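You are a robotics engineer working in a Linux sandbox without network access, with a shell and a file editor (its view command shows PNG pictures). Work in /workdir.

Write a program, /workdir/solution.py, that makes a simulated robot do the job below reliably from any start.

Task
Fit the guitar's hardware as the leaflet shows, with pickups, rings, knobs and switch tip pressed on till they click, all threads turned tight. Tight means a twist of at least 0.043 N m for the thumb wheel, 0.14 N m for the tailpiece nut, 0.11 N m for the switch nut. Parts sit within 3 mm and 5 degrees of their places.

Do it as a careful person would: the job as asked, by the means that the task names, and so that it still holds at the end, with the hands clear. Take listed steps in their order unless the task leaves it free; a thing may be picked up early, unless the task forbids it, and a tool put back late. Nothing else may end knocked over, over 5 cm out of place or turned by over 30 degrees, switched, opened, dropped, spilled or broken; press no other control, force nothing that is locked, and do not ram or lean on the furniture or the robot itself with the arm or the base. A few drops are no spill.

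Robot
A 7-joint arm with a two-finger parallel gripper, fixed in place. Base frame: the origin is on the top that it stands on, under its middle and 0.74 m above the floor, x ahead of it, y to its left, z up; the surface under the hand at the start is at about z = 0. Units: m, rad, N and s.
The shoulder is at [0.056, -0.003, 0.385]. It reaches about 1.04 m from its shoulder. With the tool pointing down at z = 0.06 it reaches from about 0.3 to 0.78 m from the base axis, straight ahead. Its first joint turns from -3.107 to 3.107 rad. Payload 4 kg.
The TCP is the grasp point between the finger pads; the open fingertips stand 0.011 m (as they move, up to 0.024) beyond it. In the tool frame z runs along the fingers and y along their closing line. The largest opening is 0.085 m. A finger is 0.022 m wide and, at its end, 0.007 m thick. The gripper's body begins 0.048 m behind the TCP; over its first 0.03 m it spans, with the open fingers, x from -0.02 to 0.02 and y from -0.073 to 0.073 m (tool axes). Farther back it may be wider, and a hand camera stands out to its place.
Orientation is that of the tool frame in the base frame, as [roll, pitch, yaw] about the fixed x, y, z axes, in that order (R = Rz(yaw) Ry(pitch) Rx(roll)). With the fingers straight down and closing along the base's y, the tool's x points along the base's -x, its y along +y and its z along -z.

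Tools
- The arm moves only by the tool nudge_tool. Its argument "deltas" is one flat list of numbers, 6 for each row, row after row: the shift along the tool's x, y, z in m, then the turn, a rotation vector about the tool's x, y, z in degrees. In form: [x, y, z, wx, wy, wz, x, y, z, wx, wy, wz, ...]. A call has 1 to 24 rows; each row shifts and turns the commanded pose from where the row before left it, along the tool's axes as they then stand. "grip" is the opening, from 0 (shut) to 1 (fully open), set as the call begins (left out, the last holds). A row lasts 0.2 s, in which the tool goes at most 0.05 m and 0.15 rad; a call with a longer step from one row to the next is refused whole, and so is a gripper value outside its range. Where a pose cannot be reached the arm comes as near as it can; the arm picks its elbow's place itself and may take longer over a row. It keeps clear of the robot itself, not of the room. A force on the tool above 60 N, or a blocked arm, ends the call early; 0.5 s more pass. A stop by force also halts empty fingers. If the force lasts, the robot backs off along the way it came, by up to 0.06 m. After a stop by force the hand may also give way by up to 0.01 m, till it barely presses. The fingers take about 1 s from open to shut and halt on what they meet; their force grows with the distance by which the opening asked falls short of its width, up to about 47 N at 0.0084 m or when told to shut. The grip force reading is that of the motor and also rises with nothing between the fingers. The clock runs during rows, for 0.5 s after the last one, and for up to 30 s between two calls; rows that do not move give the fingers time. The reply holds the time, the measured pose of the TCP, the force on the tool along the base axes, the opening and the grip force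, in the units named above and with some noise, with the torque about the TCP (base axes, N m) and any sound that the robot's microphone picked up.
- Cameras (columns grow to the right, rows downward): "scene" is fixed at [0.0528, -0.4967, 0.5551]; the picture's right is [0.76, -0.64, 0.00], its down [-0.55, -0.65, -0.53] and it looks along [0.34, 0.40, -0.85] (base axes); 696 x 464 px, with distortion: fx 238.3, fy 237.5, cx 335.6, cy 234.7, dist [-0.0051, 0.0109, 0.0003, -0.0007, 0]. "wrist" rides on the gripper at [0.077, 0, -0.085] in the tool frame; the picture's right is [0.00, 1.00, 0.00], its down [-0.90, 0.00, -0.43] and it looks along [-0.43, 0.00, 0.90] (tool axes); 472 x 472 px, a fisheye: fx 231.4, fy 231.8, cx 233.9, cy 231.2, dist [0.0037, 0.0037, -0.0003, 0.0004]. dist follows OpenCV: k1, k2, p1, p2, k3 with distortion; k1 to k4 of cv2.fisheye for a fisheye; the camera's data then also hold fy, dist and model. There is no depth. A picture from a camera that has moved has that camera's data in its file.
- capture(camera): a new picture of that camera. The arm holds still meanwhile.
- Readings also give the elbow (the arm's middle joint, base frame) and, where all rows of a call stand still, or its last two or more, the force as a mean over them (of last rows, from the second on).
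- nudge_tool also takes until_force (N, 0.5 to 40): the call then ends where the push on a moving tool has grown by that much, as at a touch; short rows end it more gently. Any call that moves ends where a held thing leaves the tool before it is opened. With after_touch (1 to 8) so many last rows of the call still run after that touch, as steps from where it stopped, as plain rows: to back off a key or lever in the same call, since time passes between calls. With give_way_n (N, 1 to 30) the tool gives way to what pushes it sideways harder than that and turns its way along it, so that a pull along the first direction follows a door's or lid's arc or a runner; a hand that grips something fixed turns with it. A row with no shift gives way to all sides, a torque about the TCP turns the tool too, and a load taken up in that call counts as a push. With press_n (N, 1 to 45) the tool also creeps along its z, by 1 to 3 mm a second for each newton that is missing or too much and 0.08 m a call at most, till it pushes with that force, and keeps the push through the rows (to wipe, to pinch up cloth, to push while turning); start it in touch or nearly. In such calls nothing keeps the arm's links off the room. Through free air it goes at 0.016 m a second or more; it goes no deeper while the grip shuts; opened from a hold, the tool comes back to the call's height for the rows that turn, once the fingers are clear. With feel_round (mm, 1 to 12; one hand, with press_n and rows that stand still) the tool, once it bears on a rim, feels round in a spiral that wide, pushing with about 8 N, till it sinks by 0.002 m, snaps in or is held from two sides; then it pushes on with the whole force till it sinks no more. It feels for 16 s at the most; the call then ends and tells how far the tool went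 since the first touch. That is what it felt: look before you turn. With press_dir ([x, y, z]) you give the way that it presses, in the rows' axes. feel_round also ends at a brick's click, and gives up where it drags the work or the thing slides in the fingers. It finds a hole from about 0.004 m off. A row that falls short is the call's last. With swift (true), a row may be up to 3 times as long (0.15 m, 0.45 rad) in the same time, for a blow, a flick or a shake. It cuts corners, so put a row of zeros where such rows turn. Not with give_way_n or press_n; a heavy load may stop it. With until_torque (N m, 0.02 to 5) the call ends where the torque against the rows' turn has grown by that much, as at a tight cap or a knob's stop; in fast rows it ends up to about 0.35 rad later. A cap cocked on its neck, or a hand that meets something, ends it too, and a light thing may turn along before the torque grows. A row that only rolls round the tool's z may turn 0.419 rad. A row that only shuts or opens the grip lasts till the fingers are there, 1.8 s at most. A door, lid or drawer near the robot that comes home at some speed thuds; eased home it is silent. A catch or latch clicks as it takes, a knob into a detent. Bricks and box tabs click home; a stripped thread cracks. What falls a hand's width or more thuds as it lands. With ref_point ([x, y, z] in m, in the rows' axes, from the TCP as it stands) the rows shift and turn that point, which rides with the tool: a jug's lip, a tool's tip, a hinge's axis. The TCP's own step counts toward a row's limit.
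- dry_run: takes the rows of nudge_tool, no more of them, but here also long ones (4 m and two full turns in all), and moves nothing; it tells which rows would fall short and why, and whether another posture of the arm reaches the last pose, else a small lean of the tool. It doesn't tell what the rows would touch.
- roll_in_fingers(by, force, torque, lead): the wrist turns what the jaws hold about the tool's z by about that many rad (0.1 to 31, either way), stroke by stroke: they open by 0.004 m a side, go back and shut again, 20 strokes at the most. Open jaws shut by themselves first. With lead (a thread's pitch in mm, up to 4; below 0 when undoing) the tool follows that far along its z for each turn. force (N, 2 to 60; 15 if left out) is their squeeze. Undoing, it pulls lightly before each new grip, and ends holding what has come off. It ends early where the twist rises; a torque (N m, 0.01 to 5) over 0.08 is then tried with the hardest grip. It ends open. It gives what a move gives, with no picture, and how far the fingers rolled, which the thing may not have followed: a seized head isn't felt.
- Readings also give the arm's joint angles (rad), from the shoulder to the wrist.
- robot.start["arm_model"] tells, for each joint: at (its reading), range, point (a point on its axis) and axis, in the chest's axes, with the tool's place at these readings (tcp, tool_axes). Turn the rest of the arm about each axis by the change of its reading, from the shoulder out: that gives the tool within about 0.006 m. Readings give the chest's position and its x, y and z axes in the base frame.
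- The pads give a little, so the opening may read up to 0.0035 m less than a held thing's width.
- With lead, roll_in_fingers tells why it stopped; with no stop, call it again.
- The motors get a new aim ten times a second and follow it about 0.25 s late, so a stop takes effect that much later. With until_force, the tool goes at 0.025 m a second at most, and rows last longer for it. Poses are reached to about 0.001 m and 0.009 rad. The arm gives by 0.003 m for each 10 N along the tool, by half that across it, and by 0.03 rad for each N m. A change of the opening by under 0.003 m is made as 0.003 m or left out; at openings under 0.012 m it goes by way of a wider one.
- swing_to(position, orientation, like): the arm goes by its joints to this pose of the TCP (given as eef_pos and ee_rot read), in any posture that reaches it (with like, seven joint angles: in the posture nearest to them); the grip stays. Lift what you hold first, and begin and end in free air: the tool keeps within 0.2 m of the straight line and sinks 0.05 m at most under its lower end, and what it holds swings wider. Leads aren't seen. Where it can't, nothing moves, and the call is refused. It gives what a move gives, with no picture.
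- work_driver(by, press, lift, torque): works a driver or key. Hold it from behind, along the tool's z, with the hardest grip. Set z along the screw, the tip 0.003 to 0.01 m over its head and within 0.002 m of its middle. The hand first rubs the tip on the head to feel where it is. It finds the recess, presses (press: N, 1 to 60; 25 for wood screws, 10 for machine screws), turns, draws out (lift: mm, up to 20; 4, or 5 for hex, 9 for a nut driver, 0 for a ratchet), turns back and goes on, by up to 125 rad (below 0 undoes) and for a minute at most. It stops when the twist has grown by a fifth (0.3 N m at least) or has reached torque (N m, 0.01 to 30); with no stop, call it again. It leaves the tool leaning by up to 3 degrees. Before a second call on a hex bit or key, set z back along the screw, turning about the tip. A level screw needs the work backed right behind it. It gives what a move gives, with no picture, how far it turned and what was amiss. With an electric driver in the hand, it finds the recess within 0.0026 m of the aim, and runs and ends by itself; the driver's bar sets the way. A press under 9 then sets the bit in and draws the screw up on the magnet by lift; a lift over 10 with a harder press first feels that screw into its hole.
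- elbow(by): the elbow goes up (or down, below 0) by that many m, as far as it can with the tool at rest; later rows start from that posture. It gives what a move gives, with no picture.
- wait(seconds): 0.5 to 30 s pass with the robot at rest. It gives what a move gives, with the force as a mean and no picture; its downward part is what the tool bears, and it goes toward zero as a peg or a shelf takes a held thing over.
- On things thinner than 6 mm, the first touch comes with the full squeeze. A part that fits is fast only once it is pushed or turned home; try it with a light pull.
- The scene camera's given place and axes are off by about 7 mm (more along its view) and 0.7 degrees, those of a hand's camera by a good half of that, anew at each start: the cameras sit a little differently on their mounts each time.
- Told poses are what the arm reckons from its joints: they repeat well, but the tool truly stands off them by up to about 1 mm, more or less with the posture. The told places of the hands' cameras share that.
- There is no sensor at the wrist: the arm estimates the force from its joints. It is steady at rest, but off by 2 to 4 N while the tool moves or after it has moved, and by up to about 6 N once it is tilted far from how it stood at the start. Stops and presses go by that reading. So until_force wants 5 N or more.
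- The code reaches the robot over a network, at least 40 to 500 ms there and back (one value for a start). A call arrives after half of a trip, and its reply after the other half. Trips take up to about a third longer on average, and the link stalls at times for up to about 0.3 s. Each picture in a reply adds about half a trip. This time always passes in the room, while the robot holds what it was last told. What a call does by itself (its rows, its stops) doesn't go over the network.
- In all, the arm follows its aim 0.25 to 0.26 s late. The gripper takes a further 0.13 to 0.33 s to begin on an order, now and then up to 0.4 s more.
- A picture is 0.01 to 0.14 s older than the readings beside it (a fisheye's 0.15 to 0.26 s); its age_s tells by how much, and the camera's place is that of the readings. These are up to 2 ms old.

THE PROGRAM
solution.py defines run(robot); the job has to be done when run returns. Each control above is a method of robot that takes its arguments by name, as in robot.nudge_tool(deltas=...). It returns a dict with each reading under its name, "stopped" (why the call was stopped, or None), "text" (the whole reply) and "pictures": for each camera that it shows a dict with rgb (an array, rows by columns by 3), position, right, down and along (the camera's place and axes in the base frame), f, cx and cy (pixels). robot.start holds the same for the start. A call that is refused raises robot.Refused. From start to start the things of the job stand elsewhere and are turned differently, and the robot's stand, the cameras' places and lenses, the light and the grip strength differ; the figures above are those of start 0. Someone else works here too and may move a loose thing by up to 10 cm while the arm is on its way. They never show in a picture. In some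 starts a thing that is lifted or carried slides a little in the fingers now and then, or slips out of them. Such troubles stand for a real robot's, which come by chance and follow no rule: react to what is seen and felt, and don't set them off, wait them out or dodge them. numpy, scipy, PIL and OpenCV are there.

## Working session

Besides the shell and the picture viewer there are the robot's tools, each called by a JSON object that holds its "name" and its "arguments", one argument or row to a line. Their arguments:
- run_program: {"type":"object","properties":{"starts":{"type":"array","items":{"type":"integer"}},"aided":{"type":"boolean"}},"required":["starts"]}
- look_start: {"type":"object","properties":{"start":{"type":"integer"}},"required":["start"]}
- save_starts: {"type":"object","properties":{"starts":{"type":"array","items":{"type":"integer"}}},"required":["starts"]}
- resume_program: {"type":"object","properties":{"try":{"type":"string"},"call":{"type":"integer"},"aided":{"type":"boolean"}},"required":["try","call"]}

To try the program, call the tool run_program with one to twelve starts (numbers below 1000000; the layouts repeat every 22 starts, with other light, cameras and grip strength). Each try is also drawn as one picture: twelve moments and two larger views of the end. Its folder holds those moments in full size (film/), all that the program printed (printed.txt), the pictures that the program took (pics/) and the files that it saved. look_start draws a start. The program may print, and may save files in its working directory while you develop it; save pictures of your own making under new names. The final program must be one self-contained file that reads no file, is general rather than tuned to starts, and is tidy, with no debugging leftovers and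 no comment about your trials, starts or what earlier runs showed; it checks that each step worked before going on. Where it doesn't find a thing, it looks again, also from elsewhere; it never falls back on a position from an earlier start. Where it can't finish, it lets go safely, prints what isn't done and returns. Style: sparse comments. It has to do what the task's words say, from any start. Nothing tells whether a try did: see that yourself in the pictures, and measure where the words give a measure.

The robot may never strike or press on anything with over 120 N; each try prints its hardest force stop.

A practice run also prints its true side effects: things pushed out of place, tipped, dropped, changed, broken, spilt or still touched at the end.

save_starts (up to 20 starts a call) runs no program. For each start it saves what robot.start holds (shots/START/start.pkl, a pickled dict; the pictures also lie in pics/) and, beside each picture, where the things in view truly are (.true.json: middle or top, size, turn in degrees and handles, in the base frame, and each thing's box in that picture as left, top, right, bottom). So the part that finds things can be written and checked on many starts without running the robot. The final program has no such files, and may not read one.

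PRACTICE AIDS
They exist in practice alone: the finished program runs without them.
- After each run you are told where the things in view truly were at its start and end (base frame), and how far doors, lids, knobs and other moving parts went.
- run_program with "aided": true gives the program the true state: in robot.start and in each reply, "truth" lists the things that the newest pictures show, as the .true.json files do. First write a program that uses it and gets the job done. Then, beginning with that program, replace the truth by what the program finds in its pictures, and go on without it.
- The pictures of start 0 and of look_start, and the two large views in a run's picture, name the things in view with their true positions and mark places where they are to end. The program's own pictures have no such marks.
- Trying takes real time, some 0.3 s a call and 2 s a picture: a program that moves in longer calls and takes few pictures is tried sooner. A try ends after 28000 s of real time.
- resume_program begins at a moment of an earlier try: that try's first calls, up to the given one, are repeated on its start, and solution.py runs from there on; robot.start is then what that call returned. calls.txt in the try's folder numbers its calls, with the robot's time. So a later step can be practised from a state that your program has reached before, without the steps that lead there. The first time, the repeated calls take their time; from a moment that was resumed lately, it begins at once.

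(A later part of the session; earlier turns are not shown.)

```bash
cd /workdir; ls; ls src dev; wc -l src/*.py
```

```text
dev
pics
runs
shots
solution.py
src
start0
tmp
dev:
ba.py
base.py
build.py
cam.py
ds.py
ed.py
exp.py
fails.py
h1.npy
layouts.py
mem.sh
posts.py
pr.sh
reg_plan.py
reg_see.py
resume.py
rv.py
sol.py
t_collect.py
t_drop.py
t_lab.py
t_log.py
t_opt.py
t_x.py

src:
a_base.py
b_arm.py
c_view.py
d_guitar.py
e_parts.py
f_room.py
g_vision.py
h_pilot.py
i_scout.py
j_fitter.py
   90 src/a_base.py
  154 src/b_arm.py
   82 src/c_view.py
  139 src/d_guitar.py
  170 src/e_parts.py
  156 src/f_room.py
  353 src/g_vision.py
  105 src/h_pilot.py
  127 src/i_scout.py
  421 src/j_fitter.py
 1797 total
```

```bash
cd /workdir; cat src/j_fitter.py
```

```text
LEANS = both_ways(0.04, 0.1, 0.18, 0.27, 0.36, 0.45)
STEEP_LEANS = [0.55, -0.55, 0.65, -0.65, 0.75, -0.75, -0.87, -1.0]
Take = namedtuple("Take", "pose grasp opening lift shift")


class Carrier(Scout):
    """Takes parts, sets them down, and turns the guitar where its neck covers them."""

    held = grasp = None

    def read(self, reply, keep_aim=False):
        super().read(reply, keep_aim)
        self.check_hold()

    def check_hold(self):
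        if self.held and not (self.squeeze > 5 and -4.5 < self.opening - self.grasp.width < 2.5):
            self.astray = replace(self.held, centre=self.tcp + self.axes @ self.grasp.offset,
                                  axes=self.axes @ self.grasp.turn, tumbled=True)
            self.held = self.load = None
            raise Trouble(f"the {self.astray.kind.name} left the fingers")

    def takes(self, part, odd=False):
        """Ways to take a part with their costs, one for each way that it can sit in the fingers."""
        kind, solids = part.kind, self.room.solids(part)
        heights = sorted({kind.hold, max(kind.hold, 1.5)}) if part.upright else [1.5]
        for extra, ways, point, width, gripped in handles(part, odd):
            lift, shift = way_out(gripped, solids)
            if shift is None:
                continue
            for lean in LEANS + (STEEP_LEANS if odd or not part.upright else []):
                for height, spare in product(heights, (11, 6)):
                    opening = min(85, 2 * part.extent(ways[0]) + spare)
                    poses = [grip_pose(point, pointing(bearing(way) - PI / 2, lean), width, part.bottom + height)
                             for way in ways]
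                    cost, pose = self.easiest(poses, opening, solids)
                    if pose is not None:
                        cost += extra + (spare < 11) + np.linalg.norm(shift) / 12
                        yield cost, Take(pose, Grasp.of(gripped, *pose, width), opening, lift, shift)
                        break

    def seating(self, job, grasp):
        """The cost of bringing a part in this grasp to its place, and the tool's pose there or None."""
        kind = job.kind
        yaws = np.arange(24) * PI / 12 if kind.round else (PI / 2, -PI / 2)
        poses = [grasp.pose(seated(job, self.room.guitar, kind.engaged, yaw)) for yaw in yaws]
        poses = [pose for pose in poses if abs(pose[1][2, 1]) < 0.05 and pose[1][2, 2] < -0.6]
        return self.easiest(poses, grasp.width + 6, self.room.solids())

    def direct_take(self, part, job):
        """The best way to take the part that also suits its place, or None."""
        best = math.inf, None
        if part.upright or (part.kind.round and abs(part.axes[2, 2]) < 0.1):
            for cost, take in self.takes(part):
                if cost < best[0]:
                    best = min(best, (cost + self.seating(job, take.grasp)[0], take), key=first)
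        return best[1]

    def any_take(self, part):
        """The best way to take the part so as to set it down again, or None."""
        return min(((cost + set_downs(part.kind, take.grasp)[0][0], take) for cost, take in self.takes(part, True)),
                   key=first, default=(0, None))[1]

    def pick(self, part, take):
        tcp, axes = take.pose
        over = tcp + (2 * part.extent(UP) + 5) * UP
        self.grip(take.opening)
        self.travel(over, axes)
        self.settle(over, axes)
        self.room.loose.remove(part)
        self.astray = part
        if not self.lower(tcp[2] + 2, 3) and self.tcp[2] > tcp[2] + 3:
            self.shunned.append(take.pose)
            raise Trouble(f"the fingers did not pass the {part.kind.name}")
        self.settle(tcp, axes)
        self.grip(take.grasp.width - part.kind.squeeze)
        if self.squeeze < 5 or not -4.5 < self.opening - take.grasp.width < 2.5:
            self.shunned.append(take.pose)
            raise Trouble(f"the fingers missed the {part.kind.name}")
        self.held, self.grasp, self.astray = part, take.grasp, None
        self.load = np.c_[Part(part.kind, *take.grasp[:2]).corners(), np.full(27, 2)]
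        self.move(self.aim[0] + take.lift * UP, step=6)
        if take.shift.any() and not self.move(self.aim[0] + take.shift, step=4, until_force=10):
            raise Trouble(f"something is in the {part.kind.name}'s way")

    def release(self, spare=6):
        self.held = self.load = None
        self.grip(self.grasp.width + spare)
        self.lift(35)

    def free_spots(self, solids):
        """Places on the bare table with room round them, the handiest first."""
        (left, right), (front, back) = AREA
        spots = vec(*(self.room.place(x, y) for x, y in
                      product(range(left + 50, right - 50, 20), range(front + 50, back - 50, 20))))
        room = gaps(spots, solids).min(1) - max(self.held.kind.size) / 2
        radius = np.linalg.norm((spots - self.chain.shoulder)[:, :2], axis=1)
        cost = np.abs(radius - 450) + 0.5 * np.linalg.norm(spots - self.tcp, axis=1) - 4 * np.minimum(room, 60)
        return spots[np.argsort(cost)][room[np.argsort(cost)] > 22]

    def put_down(self, job=None):
        """Sets the held part on the table as upright as it can, if possible where it suits the job."""
        kind, solids, home = self.held.kind, self.room.solids(), self.room.turned(0)
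        spots, options = self.free_spots(np.vstack([solids, home.neck()]))[:60:10], []
        for (_, lean), height in product(set_downs(kind, self.grasp), (0, 4)):
            for spot, turn in product(spots, both_ways(0.5, 1, 1.5, 2, 2.5)):
                part = Part(kind, spot, pointing(self.inward(spot) + turn, lean) @ self.grasp.turn)
                part.centre = spot + (part.extent(UP) + height) * UP
                cost, pose = self.easiest([self.grasp.pose(part)], self.grasp.width + 10, solids, 6)
                if pose is not None:
                    options.append((cost, pose, replace(part.settled(0), tumbled=self.held.tumbled)))
            if options:
                break
        else:
            raise Trouble(f"there is no room to set the {kind.name} down")
        options.sort(key=first)
        _, (tcp, axes), part = next((option for option in options if job and self.direct_take(option[2], job)), options[0])
        self.travel(tcp + 25 * UP, axes)
        self.lower(tcp[2] - 0.5)
        self.room.loose.append(part)
        self.release(10)

    def push_neck(self, turn):
        """Eases the neck aside with a finger on either side of it."""
        guitar, neck = self.room.guitar, self.room.neck()
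        pivot, goal = guitar.place(0, PIVOT), self.room.turned(guitar.pose[2] + turn - self.room.frame[2])
        solids = np.array([solid for solid in self.room.solids() if tuple(solid) not in neck[:-1]])

        def turned(tcp, axes):
            return pivot + spin(turn) @ (tcp - pivot), spin(turn) @ axes

        poses = [grip_pose(guitar.place(0, y, 48), pointing(guitar.pose[2] + side, lean), 56, 36)
                 for y, side, lean in product((-300, -250, -350, -200), (PI / 2, -PI / 2), both_ways(0.1))]
        _, pose = self.easiest([pose for pose in poses if self.easiest([turned(*pose)], 66, solids)[1]], 66, solids)
        if pose is None:
            raise Trouble("the neck is out of reach")
        self.grip(66)
        self.travel(pose[0] + 35 * UP, pose[1])
        if self.lower(pose[0][2], 4):
            self.grip(42)
            self.move(*turned(*pose), step=3, rest=2, slack=30)
            self.aim = self.tcp, self.axes
            self.grip(66)
            guitar.pose = goal.guitar.pose
        self.lift(50)
        self.register()

    def turn_guitar(self, turn):
        """Turns the guitar by this much from how it lay at first."""
        for _ in range(4):
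            lack = wrap(self.room.frame[2] + turn - self.room.guitar.pose[2])
            if abs(lack) < 0.015:
                return
            self.push_neck(lack + math.copysign(0.012, lack))

    def free_turns(self, way):
        """The turns to one side that the things round the guitar leave room for."""
        return list(takewhile(lambda turn: not self.room.turned(turn).is_crowded(), way * np.arange(0.03, 0.28, 0.03)))

    def uncover(self, part):
        """Turns the guitar just so far that the fingers can get at the part. Returns whether it did."""
        room, best = self.room, (math.inf, None)
        for turn in [0.0] + self.free_turns(1) + self.free_turns(-1):
            self.room = room.turned(turn)
            cost = min((cost for cost, _ in self.takes(part, True)), default=math.inf)
            best = min(best, (cost + 8 * abs(turn), turn), key=first)
        self.room = room
        if best[1] is None or abs(room.frame[2] + best[1] - room.guitar.pose[2]) < 0.02:
            return False
        self.turn_guitar(best[1])
        return True

    def candidates(self, kind, passed):
        """Yields the parts of a kind that were not passed over, and looks farther afield when there is none."""
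        for shift, way in ((None, 0), (80, 0), (0, 1), (80, -1), (40, 0)):
            if shift is not None:
                self.turn_guitar(max(self.free_turns(way)[:6], key=abs, default=0) if way else 0)
                self.room.loose = [part for part in self.room.loose if part not in passed]
                self.survey(shift, kind)
            for _ in range(10):
                if self.astray:
                    self.search()
                parts = [part for part in self.room.loose if part.kind is kind and part not in passed]
                if not parts:
                    break
                yield min(parts, key=lambda part: (part.tumbled and part.bottom < 30, apart(part.centre, self.tcp)))

    def fetch(self, job):
        passed = []
        for part in self.candidates(job.kind, passed):
            if self.any_take(part) is None:
                self.uncover(part)
            part = self.inspect(part)
            if part is None:
                continue
            take = self.direct_take(part, job)
            if take:
                return self.pick(part, take)
            take = self.any_take(part)
            if take:
                self.pick(part, take)
                self.put_down(job)
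                self.turn_guitar(0)
            elif not self.uncover(part):
                passed.append(part)
        raise Impasse(f"no {job.kind.name} could be taken")


class Fitter(Carrier):
    """Fits the parts in the leaflet's order."""

    placed = None  # the part that is thought to lie on the job's place

    def put_on(self, job):
        kind = job.kind
        _, pose = self.seating(job, self.grasp)
        if pose is None:
            raise Trouble(f"the {kind.name}'s place is out of reach")
        (tcp, axes), solids = pose, self.room.solids()
        zero = tcp[2] - kind.engaged
        goal = next((height for height in np.arange(kind.rest, kind.engaged, 0.5) if
                     clearance(solids, at_height(tcp, zero + height), axes, self.grasp.width + 6) > 1), kind.engaged)
        self.placed, self.clicked = self.held, False
        self.travel(at_height(tcp, zero + 42), axes)
        over = zero + (30 if kind is PLATE else kind.catch + 3)
        if self.lower(over, 4):
            self.settle(at_height(tcp, over), axes)
        for reach in (3, 6, None):
            self.lower(zero + goal - (1.5 if goal == kind.rest else 0))
            if self.tcp[2] < zero + goal + 1.3 or reach is None:
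                break
            self.push(8, feel_round=reach)
        if self.tcp[2] > zero + kind.engaged + (3 if kind.thread else 1.3):
            raise Trouble(f"the {kind.name} did not go on")
        self.release()

    def touch(self, job, height):
        """Feels for the job's part from over this height. Returns that of its underside, or None."""
        kind = job.kind
        top = self.room.guitar.place(job.x, job.y, TOP + kind.home + kind.size[2])
        yaws = np.arange(24) * PI / 12 if kind.round else (PI / 2, -PI / 2) if kind is RING else (0, PI, PI / 2, -PI / 2)
        poses = [(top - axes @ vec(PAD * np.sign(lean), 0, overhang(kind.straddle)), axes)
                 for lean in LEANS for axes in (pointing(self.room.guitar.pose[2] + yaw, lean) for yaw in yaws)]
        _, pose = self.easiest(poses, kind.straddle, self.room.solids(), 0.5)
        if pose is None:
            raise Trouble(f"the {kind.name}'s place is out of reach")
        (tcp, axes), zero = pose, pose[0][2] - kind.home
        self.grip(kind.straddle)
        self.travel(at_height(tcp, zero + max(height + 12, 32 - kind.size[2])), axes)
        if self.lower(zero + height + 4, 4):
            self.settle(at_height(tcp, zero + height + 4), axes)
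            self.lower(tcp[2] - 4.5)
        return self.tcp[2] - zero if self.tcp[2] > tcp[2] - 2.7 else None

    def press(self):
        """Presses on from a touch until the part clicks."""
        for force in (15, 25, 35, 45):
            if not self.clicked:
                self.push(force)
        for _ in range(3):
            if not self.clicked and self.force[2] < 53:
                self.send([[*(-self.axes[2] / 1000), 0, 0, 0], self.STILL])

    def reach_nut(self, job, yaws, leans):
        """Sets the open fingers round a nut at the first yaw, leaning so that they can pass all of them."""
        nut, solids = seated(job, self.room.guitar, job.kind.home), self.room.solids()
        width = job.kind.size[0]
        for lean in leans:
            poses = [grip_pose(nut.centre, pointing(self.inward(nut.centre) + yaw, lean), width,
                               nut.bottom + job.kind.hold) for yaw in yaws]
            if all(self.easiest([pose], width + 9, solids)[1] for pose in poses):
                tcp, axes = poses[0]
                self.grip(width + 9)
                self.travel(tcp + 30 * UP, axes)
                if not self.lower(tcp[2] + 2, 4):
                    raise Trouble(f"the fingers did not pass the {job.kind.name}")
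                return self.settle(tcp, axes)
        raise Trouble(f"the {job.kind.name} is out of reach")

    def run_down(self, job, angle):
        """Turns a nut in strokes round its own axis, which also a leaning hand can do."""
        width, stroke, rows = job.kind.size[0], 2.1, 15
        self.reach_nut(job, (stroke / 2, 0, -stroke / 2), (0, 0.18, 0.27, 0.36))
        centre = seated(job, self.room.guitar, job.kind.home).centre
        point = (self.axes.T @ (centre - self.tcp) / 1000).tolist()
        turn = np.degrees(-self.axes[2] * stroke / rows)
        start = self.tcp, self.axes
        for _ in range(math.ceil(angle / stroke)):
            self.send([self.STILL] + [[0, 0, 0, *turn]] * rows, grip=(width - 9) / 85, ref_point=point)
            if self.stopped or not -4.5 < self.opening - width < 2.5:
                raise Trouble(f"the {job.kind.name} could not be turned")
            self.send([self.STILL] + [[0, 0, 0, *-turn]] * rows, grip=(width + 9) / 85, ref_point=point)
            if not self.is_at(*start, 2.5):
                raise Trouble("the hand lost its place")
        self.lift(30)

    def screw(self, job, height):
        """Turns a nut until it sinks no more. Returns its height."""
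        kind = job.kind
        for _ in range(6):
            self.lift(10)
            before = height
            self.run_down(job, max(6, kind.thread * (height - kind.home) / (kind.rest - kind.home)))
            height = self.touch(job, before)
            if height is None or before - height < 0.35:
                break
        return height

    def tighten(self, job):
        """Turns a nut that is down until the wrist feels the twist that makes it tight."""
        for yaw in (0, 0.5, -0.4, 0.9, 0.25, -0.8):
            self.lift(10)
            self.reach_nut(job, (yaw, yaw - 0.5), (0, 0.04, 0.1, 0.18, 0.27, 0.36))
            self.call("roll_in_fingers", by=0.5, torque=job.kind.twist, lead=0.8)
            tight = "twist" in self.text
            self.grip(job.kind.size[0] + 9)
            if tight:
                return
        raise Trouble(f"the {job.kind.name} is not tight")

    def fasten(self, job):
        """Makes a part that was put on fast, and checks that it is home."""
        kind = job.kind
        self.astray = replace(seated(job, self.room.guitar, kind.rest), tumbled=True)
        height = self.touch(job, kind.catch)
        if height is not None and kind.rest + 1.5 < height < kind.catch + 3 and not kind.thread:
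            self.push(12)
            self.lift(10)
            height = self.touch(job, height)
        if height is None or height > kind.rest + 3:
            self.placed = None
            raise Trouble(f"the {kind.name} is not on its place")
        if kind.thread:
            height = self.screw(job, height)
        elif kind.clicks:
            self.press()
            self.lift(20)
            height = self.touch(job, height)
        if height is None or abs(height - kind.home) > 1.8 or (kind.clicks and not self.clicked):
            self.doubt_side(job)
            raise Trouble(f"the {kind.name} is not home")
        self.astray = None
        if kind.thread:
            self.tighten(job)
        self.lift(30)

    def doubt_side(self, job):
        """A part that fell, and that looks the same from both sides, may be on upside down."""
        if job.kind.two_faced and self.placed.tumbled:
            self.room.loose.append(replace(self.astray, axes=self.astray.axes @ FLIP))
            self.placed = self.astray = None

    def doubt_place(self, job):
        """Looks whether a part that may be on the job's place is clearly somewhere else."""
        known, seat = list(self.room.loose), seated(job, self.room.guitar, job.kind.rest)
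        self.search()
        for part in distinct(self.room.loose, known):
            distance, skew = apart(part.centre, seat.centre), abs(part.axes[:, 0] @ seat.axes[:, 1])
            if part.score > 0.42 and not (distance < 3 and part.upright and (part.kind.round or skew < 0.06)):
                self.placed = None
            elif distance < 60:
                self.room.loose.remove(part)

    def fit(self, job):
        self.check_guitar(job)
        if self.placed and self.astray:
            self.doubt_place(job)
        if self.placed is None:
            self.fetch(job)
            self.put_on(job)
            self.check_guitar(job)
        self.fasten(job)
        self.placed = None
        self.room.fitted.append(job)
        self.note([])
        self.room.guitar.cavities = [y for y in self.room.guitar.cavities if (0, y) != job[1:]]

    def free_hand(self):
        if not self.held:
            self.grip(self.opening + 8)
        self.lift(40)
        if self.held:
            self.placed = None
            self.put_down()

    def insist(self, step, *arguments):
        """Does a step, and after a trouble frees the hand and does it again."""
        for attempt in range(10):
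            try:
                if attempt:
                    self.free_hand()
                return step(*arguments)
            except Impasse:
                raise
            except Trouble as trouble:
                print(f"Trying again: {trouble}")
        raise Impasse("a step failed every time")

    def work(self):
        self.insist(self.calibrate)
        self.insist(self.survey)
        for job in JOBS:
            self.insist(self.fit, job)
            self.insist(self.turn_guitar, 0)

    def withdraw(self):
        self.free_hand()
        if self.room.guitar:
            self.turn_guitar(0)
        self.travel(at_height(self.chain.shoulder + 270 * heading(-0.7), 340), pointing(PI - 0.7))
        self.grip(85)


def run(robot):
    fitter = Fitter(robot)
    for step in (fitter.work, lambda: fitter.insist(fitter.withdraw)):
        try:
            step()
        except Trouble as trouble:
            print(f"Stopped: {trouble}")
    missing = [job.kind.name for job in JOBS if job not in fitter.room.fitted]
    print(f"Not done: {', '.join(missing)}" if missing else "All the hardware is fitted.")
```

```bash
cd /workdir; cat src/a_base.py src/b_arm.py src/c_view.py
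```

```text
"""Fits the hardware of an electric guitar. Lengths are in mm, angles in rad."""
import math
from collections import namedtuple
from copy import copy
from dataclasses import dataclass, replace
from functools import cached_property, lru_cache
from itertools import product, takewhile

import cv2
import numpy as np
from scipy import ndimage
from scipy.interpolate import CubicSpline
from scipy.optimize import least_squares
from scipy.spatial.transform import Rotation

PI = math.pi
UP = np.array([0.0, 0.0, 1.0])
FLIP = np.diag([-1.0, 1.0, -1.0])


class Trouble(Exception):
    """A step did not go as planned."""


class Refusal(Trouble):
    """A move was not begun."""


class Impasse(Trouble):
    """Trying again is of no use."""


def first(items):
    return items[0]


def vec(*values):
    return np.array(values, float)


def wrap(angle, period=2 * PI):
    return (angle + period / 2) % period - period / 2


def rotation(vector):
    return cv2.Rodrigues(np.array(vector, float))[0]


def rotvec(matrix):
    return Rotation.from_matrix(matrix).as_rotvec()


def angle_between(axes, other):
    return math.acos(np.clip(((axes * other).sum() - 1) / 2, -1, 1))


def spin(yaw):
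    c, s = math.cos(yaw), math.sin(yaw)
    return np.array([[c, -s, 0], [s, c, 0], [0, 0, 1.0]])


def heading(yaw):
    return vec(math.cos(yaw), math.sin(yaw), 0)


def bearing(direction):
    return math.atan2(direction[1], direction[0])


def at_height(point, z):
    return vec(point[0], point[1], z)


def apart(a, b):
    return math.hypot(a[0] - b[0], a[1] - b[1])


def pointing(yaw, lean=0.0):
    """Tool axes. Yaw runs from the camera to the fingers; a lean lowers the camera."""
    return spin(yaw) @ rotation([0, -lean, 0]) @ FLIP


def attitude(axes):
    """The yaw and the lean of tool axes."""
    return bearing(axes[:, 1]) - PI / 2, math.atan2(-axes[2, 0], -axes[2, 2])


def overhang(opening):
    """How far the fingertips stand beyond the TCP."""
    return math.sqrt(57.15 ** 2 - (opening / 2 - 5.5) ** 2) - 32.9
class Chain:
    """The arm's kinematics."""

    def __init__(self, start):
        model, chest = start["arm_model"], np.array(start["chest axes"]).T
        origin = np.array(start["chest position"])
        self.at, self.limits = np.array(model["at"]), np.array(model["range"])
        self.points = (np.array(model["point"]) @ chest.T + origin) * 1000
        self.axes = np.array(model["axis"]) @ chest.T
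        self.axes /= np.linalg.norm(self.axes, axis=1, keepdims=True)
        self.tcp = (chest @ np.array(model["tcp"]) + origin) * 1000
        self.tool = rotation(rotvec(chest @ np.array(model["tool_axes"]).T))
        self.shoulder = at_height(self.points[0], self.points[1][2])
        self.hand = np.linalg.norm(self.tcp - self.points[5])

    def forward(self, joints):
        turn, shift, points, axes = np.eye(3), np.zeros(3), [], []
        for point, axis, angle in zip(self.points, self.axes, joints - self.at):
            points.append(turn @ point + shift)
            axes.append(turn @ axis)
            step = rotation(axes[-1] * angle)
            turn, shift = step @ turn, step @ (shift - points[-1]) + points[-1]
        return turn @ self.tcp + shift, turn @ self.tool, np.array(points), np.array(axes)

    def polar(self, tcp, axes):
        """The wrist's radius and bearing about the first joint, and the hand's angles."""
        wrist = tcp - self.hand * axes[:, 2] - self.shoulder
        yaw, lean = attitude(axes)
        return vec(math.hypot(*wrist[:2]), bearing(wrist), tcp[2], wrap(yaw - bearing(wrist) - PI), lean)

    def from_polar(self, radius, azimuth, z, roll, lean):
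        axes = pointing(roll + azimuth + PI, lean)
        return at_height(self.shoulder + radius * heading(azimuth) + self.hand * axes[:, 2], z), axes

    def span(self, tcp, axes):
        return np.linalg.norm(tcp - self.hand * axes[:, 2] - self.shoulder)

    def posture(self, tcp, axes):
        """Joint angles with the elbow up, or None if the pose is not well within reach."""
        if not 250 < self.span(tcp, axes) < 710:
            return None
        _, azimuth, _, roll, _ = self.polar(tcp, axes)
        joints = vec(azimuth, 0.3, 0, 1.9, 0, 0.95, roll)
        for _ in range(30):
            place, turn, points, hinges = self.forward(joints)
            error = np.r_[tcp - place, 300 * rotvec(axes @ turn.T)]
            if np.linalg.norm(error) < 0.5:
                room = np.minimum(joints - self.limits[:, 0], self.limits[:, 1] - joints)
                fine = (room > [0.3, 0.1, 0, 0.01, 1.5, 0.1, 0.15]).all() and joints[5] > 0.2
                return joints if fine and abs(roll) < 2.9 else None
            jacobian = np.r_[np.cross(hinges, place - points).T, 300 * hinges.T]
            jacobian[:, 2] = 0
            step = jacobian.T @ np.linalg.solve(jacobian @ jacobian.T + 10 * np.eye(6), error)
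            joints = joints + step * min(1, 0.5 / np.abs(step).max())
        return None


class Arm:
    """Moves the tool to poses in the base frame and keeps its latest readings."""

    STILL = [0.0] * 6

    def __init__(self, robot):
        self.robot, self.chain = robot, Chain(robot.start)
        self.mount, self.gains, self.clicked = np.zeros(6), np.ones(3), False
        self.read(robot.start)

    def read(self, reply, keep_aim=False):
        self.text, self.stopped = reply.get("text", ""), reply.get("stopped")
        self.tcp = np.array(reply["eef_pos"]) * 1000
        self.axes = Rotation.from_euler("xyz", reply["ee_rot"]).as_matrix()
        self.opening, self.force = reply["opening"] * 1000, np.array(reply["contact_force"])
        self.joints, self.squeeze = np.array(reply["joint angles"]), reply["finger_force"]
        self.clicked |= any(sound in self.text for sound in ("snap", "click"))
        if not keep_aim:
            self.aim = self.tcp, self.axes

    def call(self, name, keep_aim=False, **arguments):
        try:
            self.read(getattr(self.robot, name)(**arguments), keep_aim)
        except self.robot.Refused as refusal:
            raise Refusal(f"{name} was refused: {refusal}") from None

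    def send(self, rows, **options):
        self.call("nudge_tool", deltas=[float(value) for row in rows for value in row], **options)

    def is_at(self, tcp, axes, reach=4.0, turn=0.04):
        return np.linalg.norm(self.tcp - tcp) < reach and angle_between(self.axes, axes) < turn

    def rows(self, goal, goal_axes, step):
        (tcp, axes), rows = self.aim, []
        turn = rotvec(axes.T @ goal_axes)
        count = math.ceil(max(1, np.linalg.norm(goal - tcp) / step, np.linalg.norm(turn) / 0.145))
        for _ in range(min(count, 22)):
            rows.append([*(axes.T @ (goal - self.aim[0]) / count / 1000), *np.degrees(turn / count)])
            tcp, axes = tcp + (goal - self.aim[0]) / count, axes @ rotation(turn / count)
        return rows, (tcp, axes), count <= 22

    def move(self, tcp, axes=None, step=45, rest=0, slack=4.0, **options):
        """A straight move. Returns False if it ended at a touch that was asked for."""
        axes, last = self.aim[1] if axes is None else axes, False
        while not last:
            rows, end, last = self.rows(tcp, axes, step)
            self.send(rows + [self.STILL] * rest, **options)
            if self.stopped and "until_force" in options:
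                return False
            if self.stopped or not self.is_at(*end, slack, slack / 100):
                raise Trouble(f"the hand fell short ({self.stopped})")
            self.aim = end
        return True

    def swing(self, tcp, axes, joints):
        orientation = Rotation.from_matrix(axes).as_euler("xyz")
        self.call("swing_to", position=(tcp / 1000).tolist(), orientation=orientation.tolist(),
                  like=joints.tolist())
        if self.stopped or not self.is_at(tcp, axes):
            raise Trouble(f"the swing fell short ({self.stopped})")
        self.aim = tcp, axes

    def settle(self, tcp, axes):
        """Goes to a pose and takes out what the joints' friction leaves."""
        self.move(tcp, axes, step=20, rest=2)
        for _ in range(4):
            if apart(self.tcp, tcp) < 0.5 and self.is_at(tcp, axes, 0.9, 0.01):
                break
            self.aim = self.tcp, self.axes
            self.move(tcp, axes, rest=2)
        self.aim = self.tcp, self.axes

    def lower(self, z, step=2.0):
        """Goes straight down to this height, or until the hand meets something."""
        return self.move(at_height(self.aim[0], z), step=step, slack=6, until_force=6)

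    def lift(self, height):
        """Goes straight up, whatever the hand was last told."""
        goal = self.tcp[2] + height
        for _ in range(3):
            self.aim = self.tcp, self.axes
            self.send(self.rows(at_height(self.tcp, goal), self.axes, 8)[0])
            if not self.stopped:
                break

    def push(self, force, **options):
        self.send([self.STILL] * 4, press_n=force, press_dir=(-self.axes[2]).tolist(), **options)

    def grip(self, opening):
        aim = self.aim
        self.send([self.STILL], grip=float(np.clip(opening / 85, 0, 1)))
        self.aim = aim

    def look(self):
        self.call("wait", keep_aim=True, seconds=0.5)
        picture = self.robot.capture(camera="wrist")["pictures"]["wrist"]
        return View(picture, self.opening, self.mount, self.gains)
def edge_field(rgb):
    """Edges as unit vectors at twice their normals' angles, fading where they are faint."""
    dx, dy = (cv2.Scharr(rgb, -1, *order) / 32 for order in ((1, 0), (0, 1)))
    energy = (dx * dx + dy * dy).mean(2)
    scale = 2 * cv2.GaussianBlur(energy, None, 1.5) + 3 * np.median(energy[energy > 0.01]) + 4
    field = np.dstack([(dx * dx - dy * dy).mean(2), 2 * (dx * dy).mean(2)]) / scale[..., None]
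    return field / np.sqrt(np.linalg.norm(field, axis=2, keepdims=True) + 0.1)


class View:
    """A picture of the hand's fisheye camera; mount corrects the camera's told pose."""

    def __init__(self, picture, opening, mount, gains):
        self.rgb, self.opening = np.asarray(picture["rgb"], np.float32) * np.float32(gains), opening
        self.told = (np.array(picture["position"]) * 1000,
                     np.array([picture["right"], picture["down"], picture["along"]], float))
        self.focal = vec(picture["f"], picture.get("fy", picture["f"]))
        self.centre = vec(picture["cx"], picture["cy"])
        self.bend = np.r_[np.array(picture["dist"], float)[3::-1], 1]
        self.remount(mount)

    @cached_property
    def edges(self):
        field = edge_field(self.rgb)
        return cv2.GaussianBlur(field, None, 1.3), field

    def remount(self, mount):
        place, axes = self.told
        self.place, self.axes = place + axes.T @ mount[:3], rotation(mount[3:] / 1000) @ axes

    def pixels(self, points):
        local = (points - self.place) @ self.axes.T
        radius = np.hypot(local[..., 0], local[..., 1]) + 1e-9
        angle = np.arctan2(radius, local[..., 2])
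        scale = angle * np.polyval(self.bend, angle ** 2) / radius
        return local[..., :2] * scale[..., None] * self.focal + self.centre

    def rays(self, pixels):
        flat = (pixels - self.centre) / self.focal
        radius = angle = np.linalg.norm(flat, axis=-1, keepdims=True) + 1e-9
        for _ in range(3):
            angle = radius / np.polyval(self.bend, angle ** 2)
        return np.concatenate([flat / radius * np.sin(angle), np.cos(angle)], -1) @ self.axes

    def ground(self, pixels, z):
        rays = self.rays(pixels)
        return self.place + rays * (z - self.place[2]) / rays[..., 2:]

    def shows(self, pixels):
        """Which pixels lie in the lens circle and clear of the fingers."""
        x, y = pixels[..., 0] - self.centre[0], pixels[..., 1] - self.centre[1]
        between = (np.abs(x) < self.opening - 35) & (y < 100)
        return (np.hypot(x, y) < 226) & ((y < 15) | between)

    def sample(self, pixels, layer=None):
        layer = self.rgb if layer is None else layer
        return cv2.remap(layer, pixels.astype(np.float32), None, cv2.INTER_LINEAR)

    def plan(self, points):
        """The colours at a grid of points, and which of them are in view."""
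        pixels = self.pixels(points)
        return self.sample(pixels), self.shows(pixels)


def grid(centre, half, step, z=0.0):
    x, y = np.meshgrid(*(np.arange(-half, half + step / 2, step) + c for c in centre[:2]))
    return np.dstack([x, y, np.full_like(x, z)])


def blueness(rgb):
    return (rgb[..., 2] - rgb[..., 0]) / (rgb[..., 2] + rgb[..., 0] + 10)


def white_balance(views):
    """Gains that make the table, the commonest dull colour, a neutral mid grey."""
    colours = np.concatenate([rgb[shown] for rgb, shown in
                              (view.plan(grid(view.place, 350, 7.0)) for view in views)])
    colours = colours[(colours.min(1) > 60) & (colours.max(1) < 230) & (np.abs(blueness(colours)) < 0.15)]
    grey = np.median(colours, 0)
    for _ in range(3):
        grey = np.median(colours[np.abs(blueness(colours) - blueness(grey)) < 0.04], 0)
    return np.float32(125 / grey)
```

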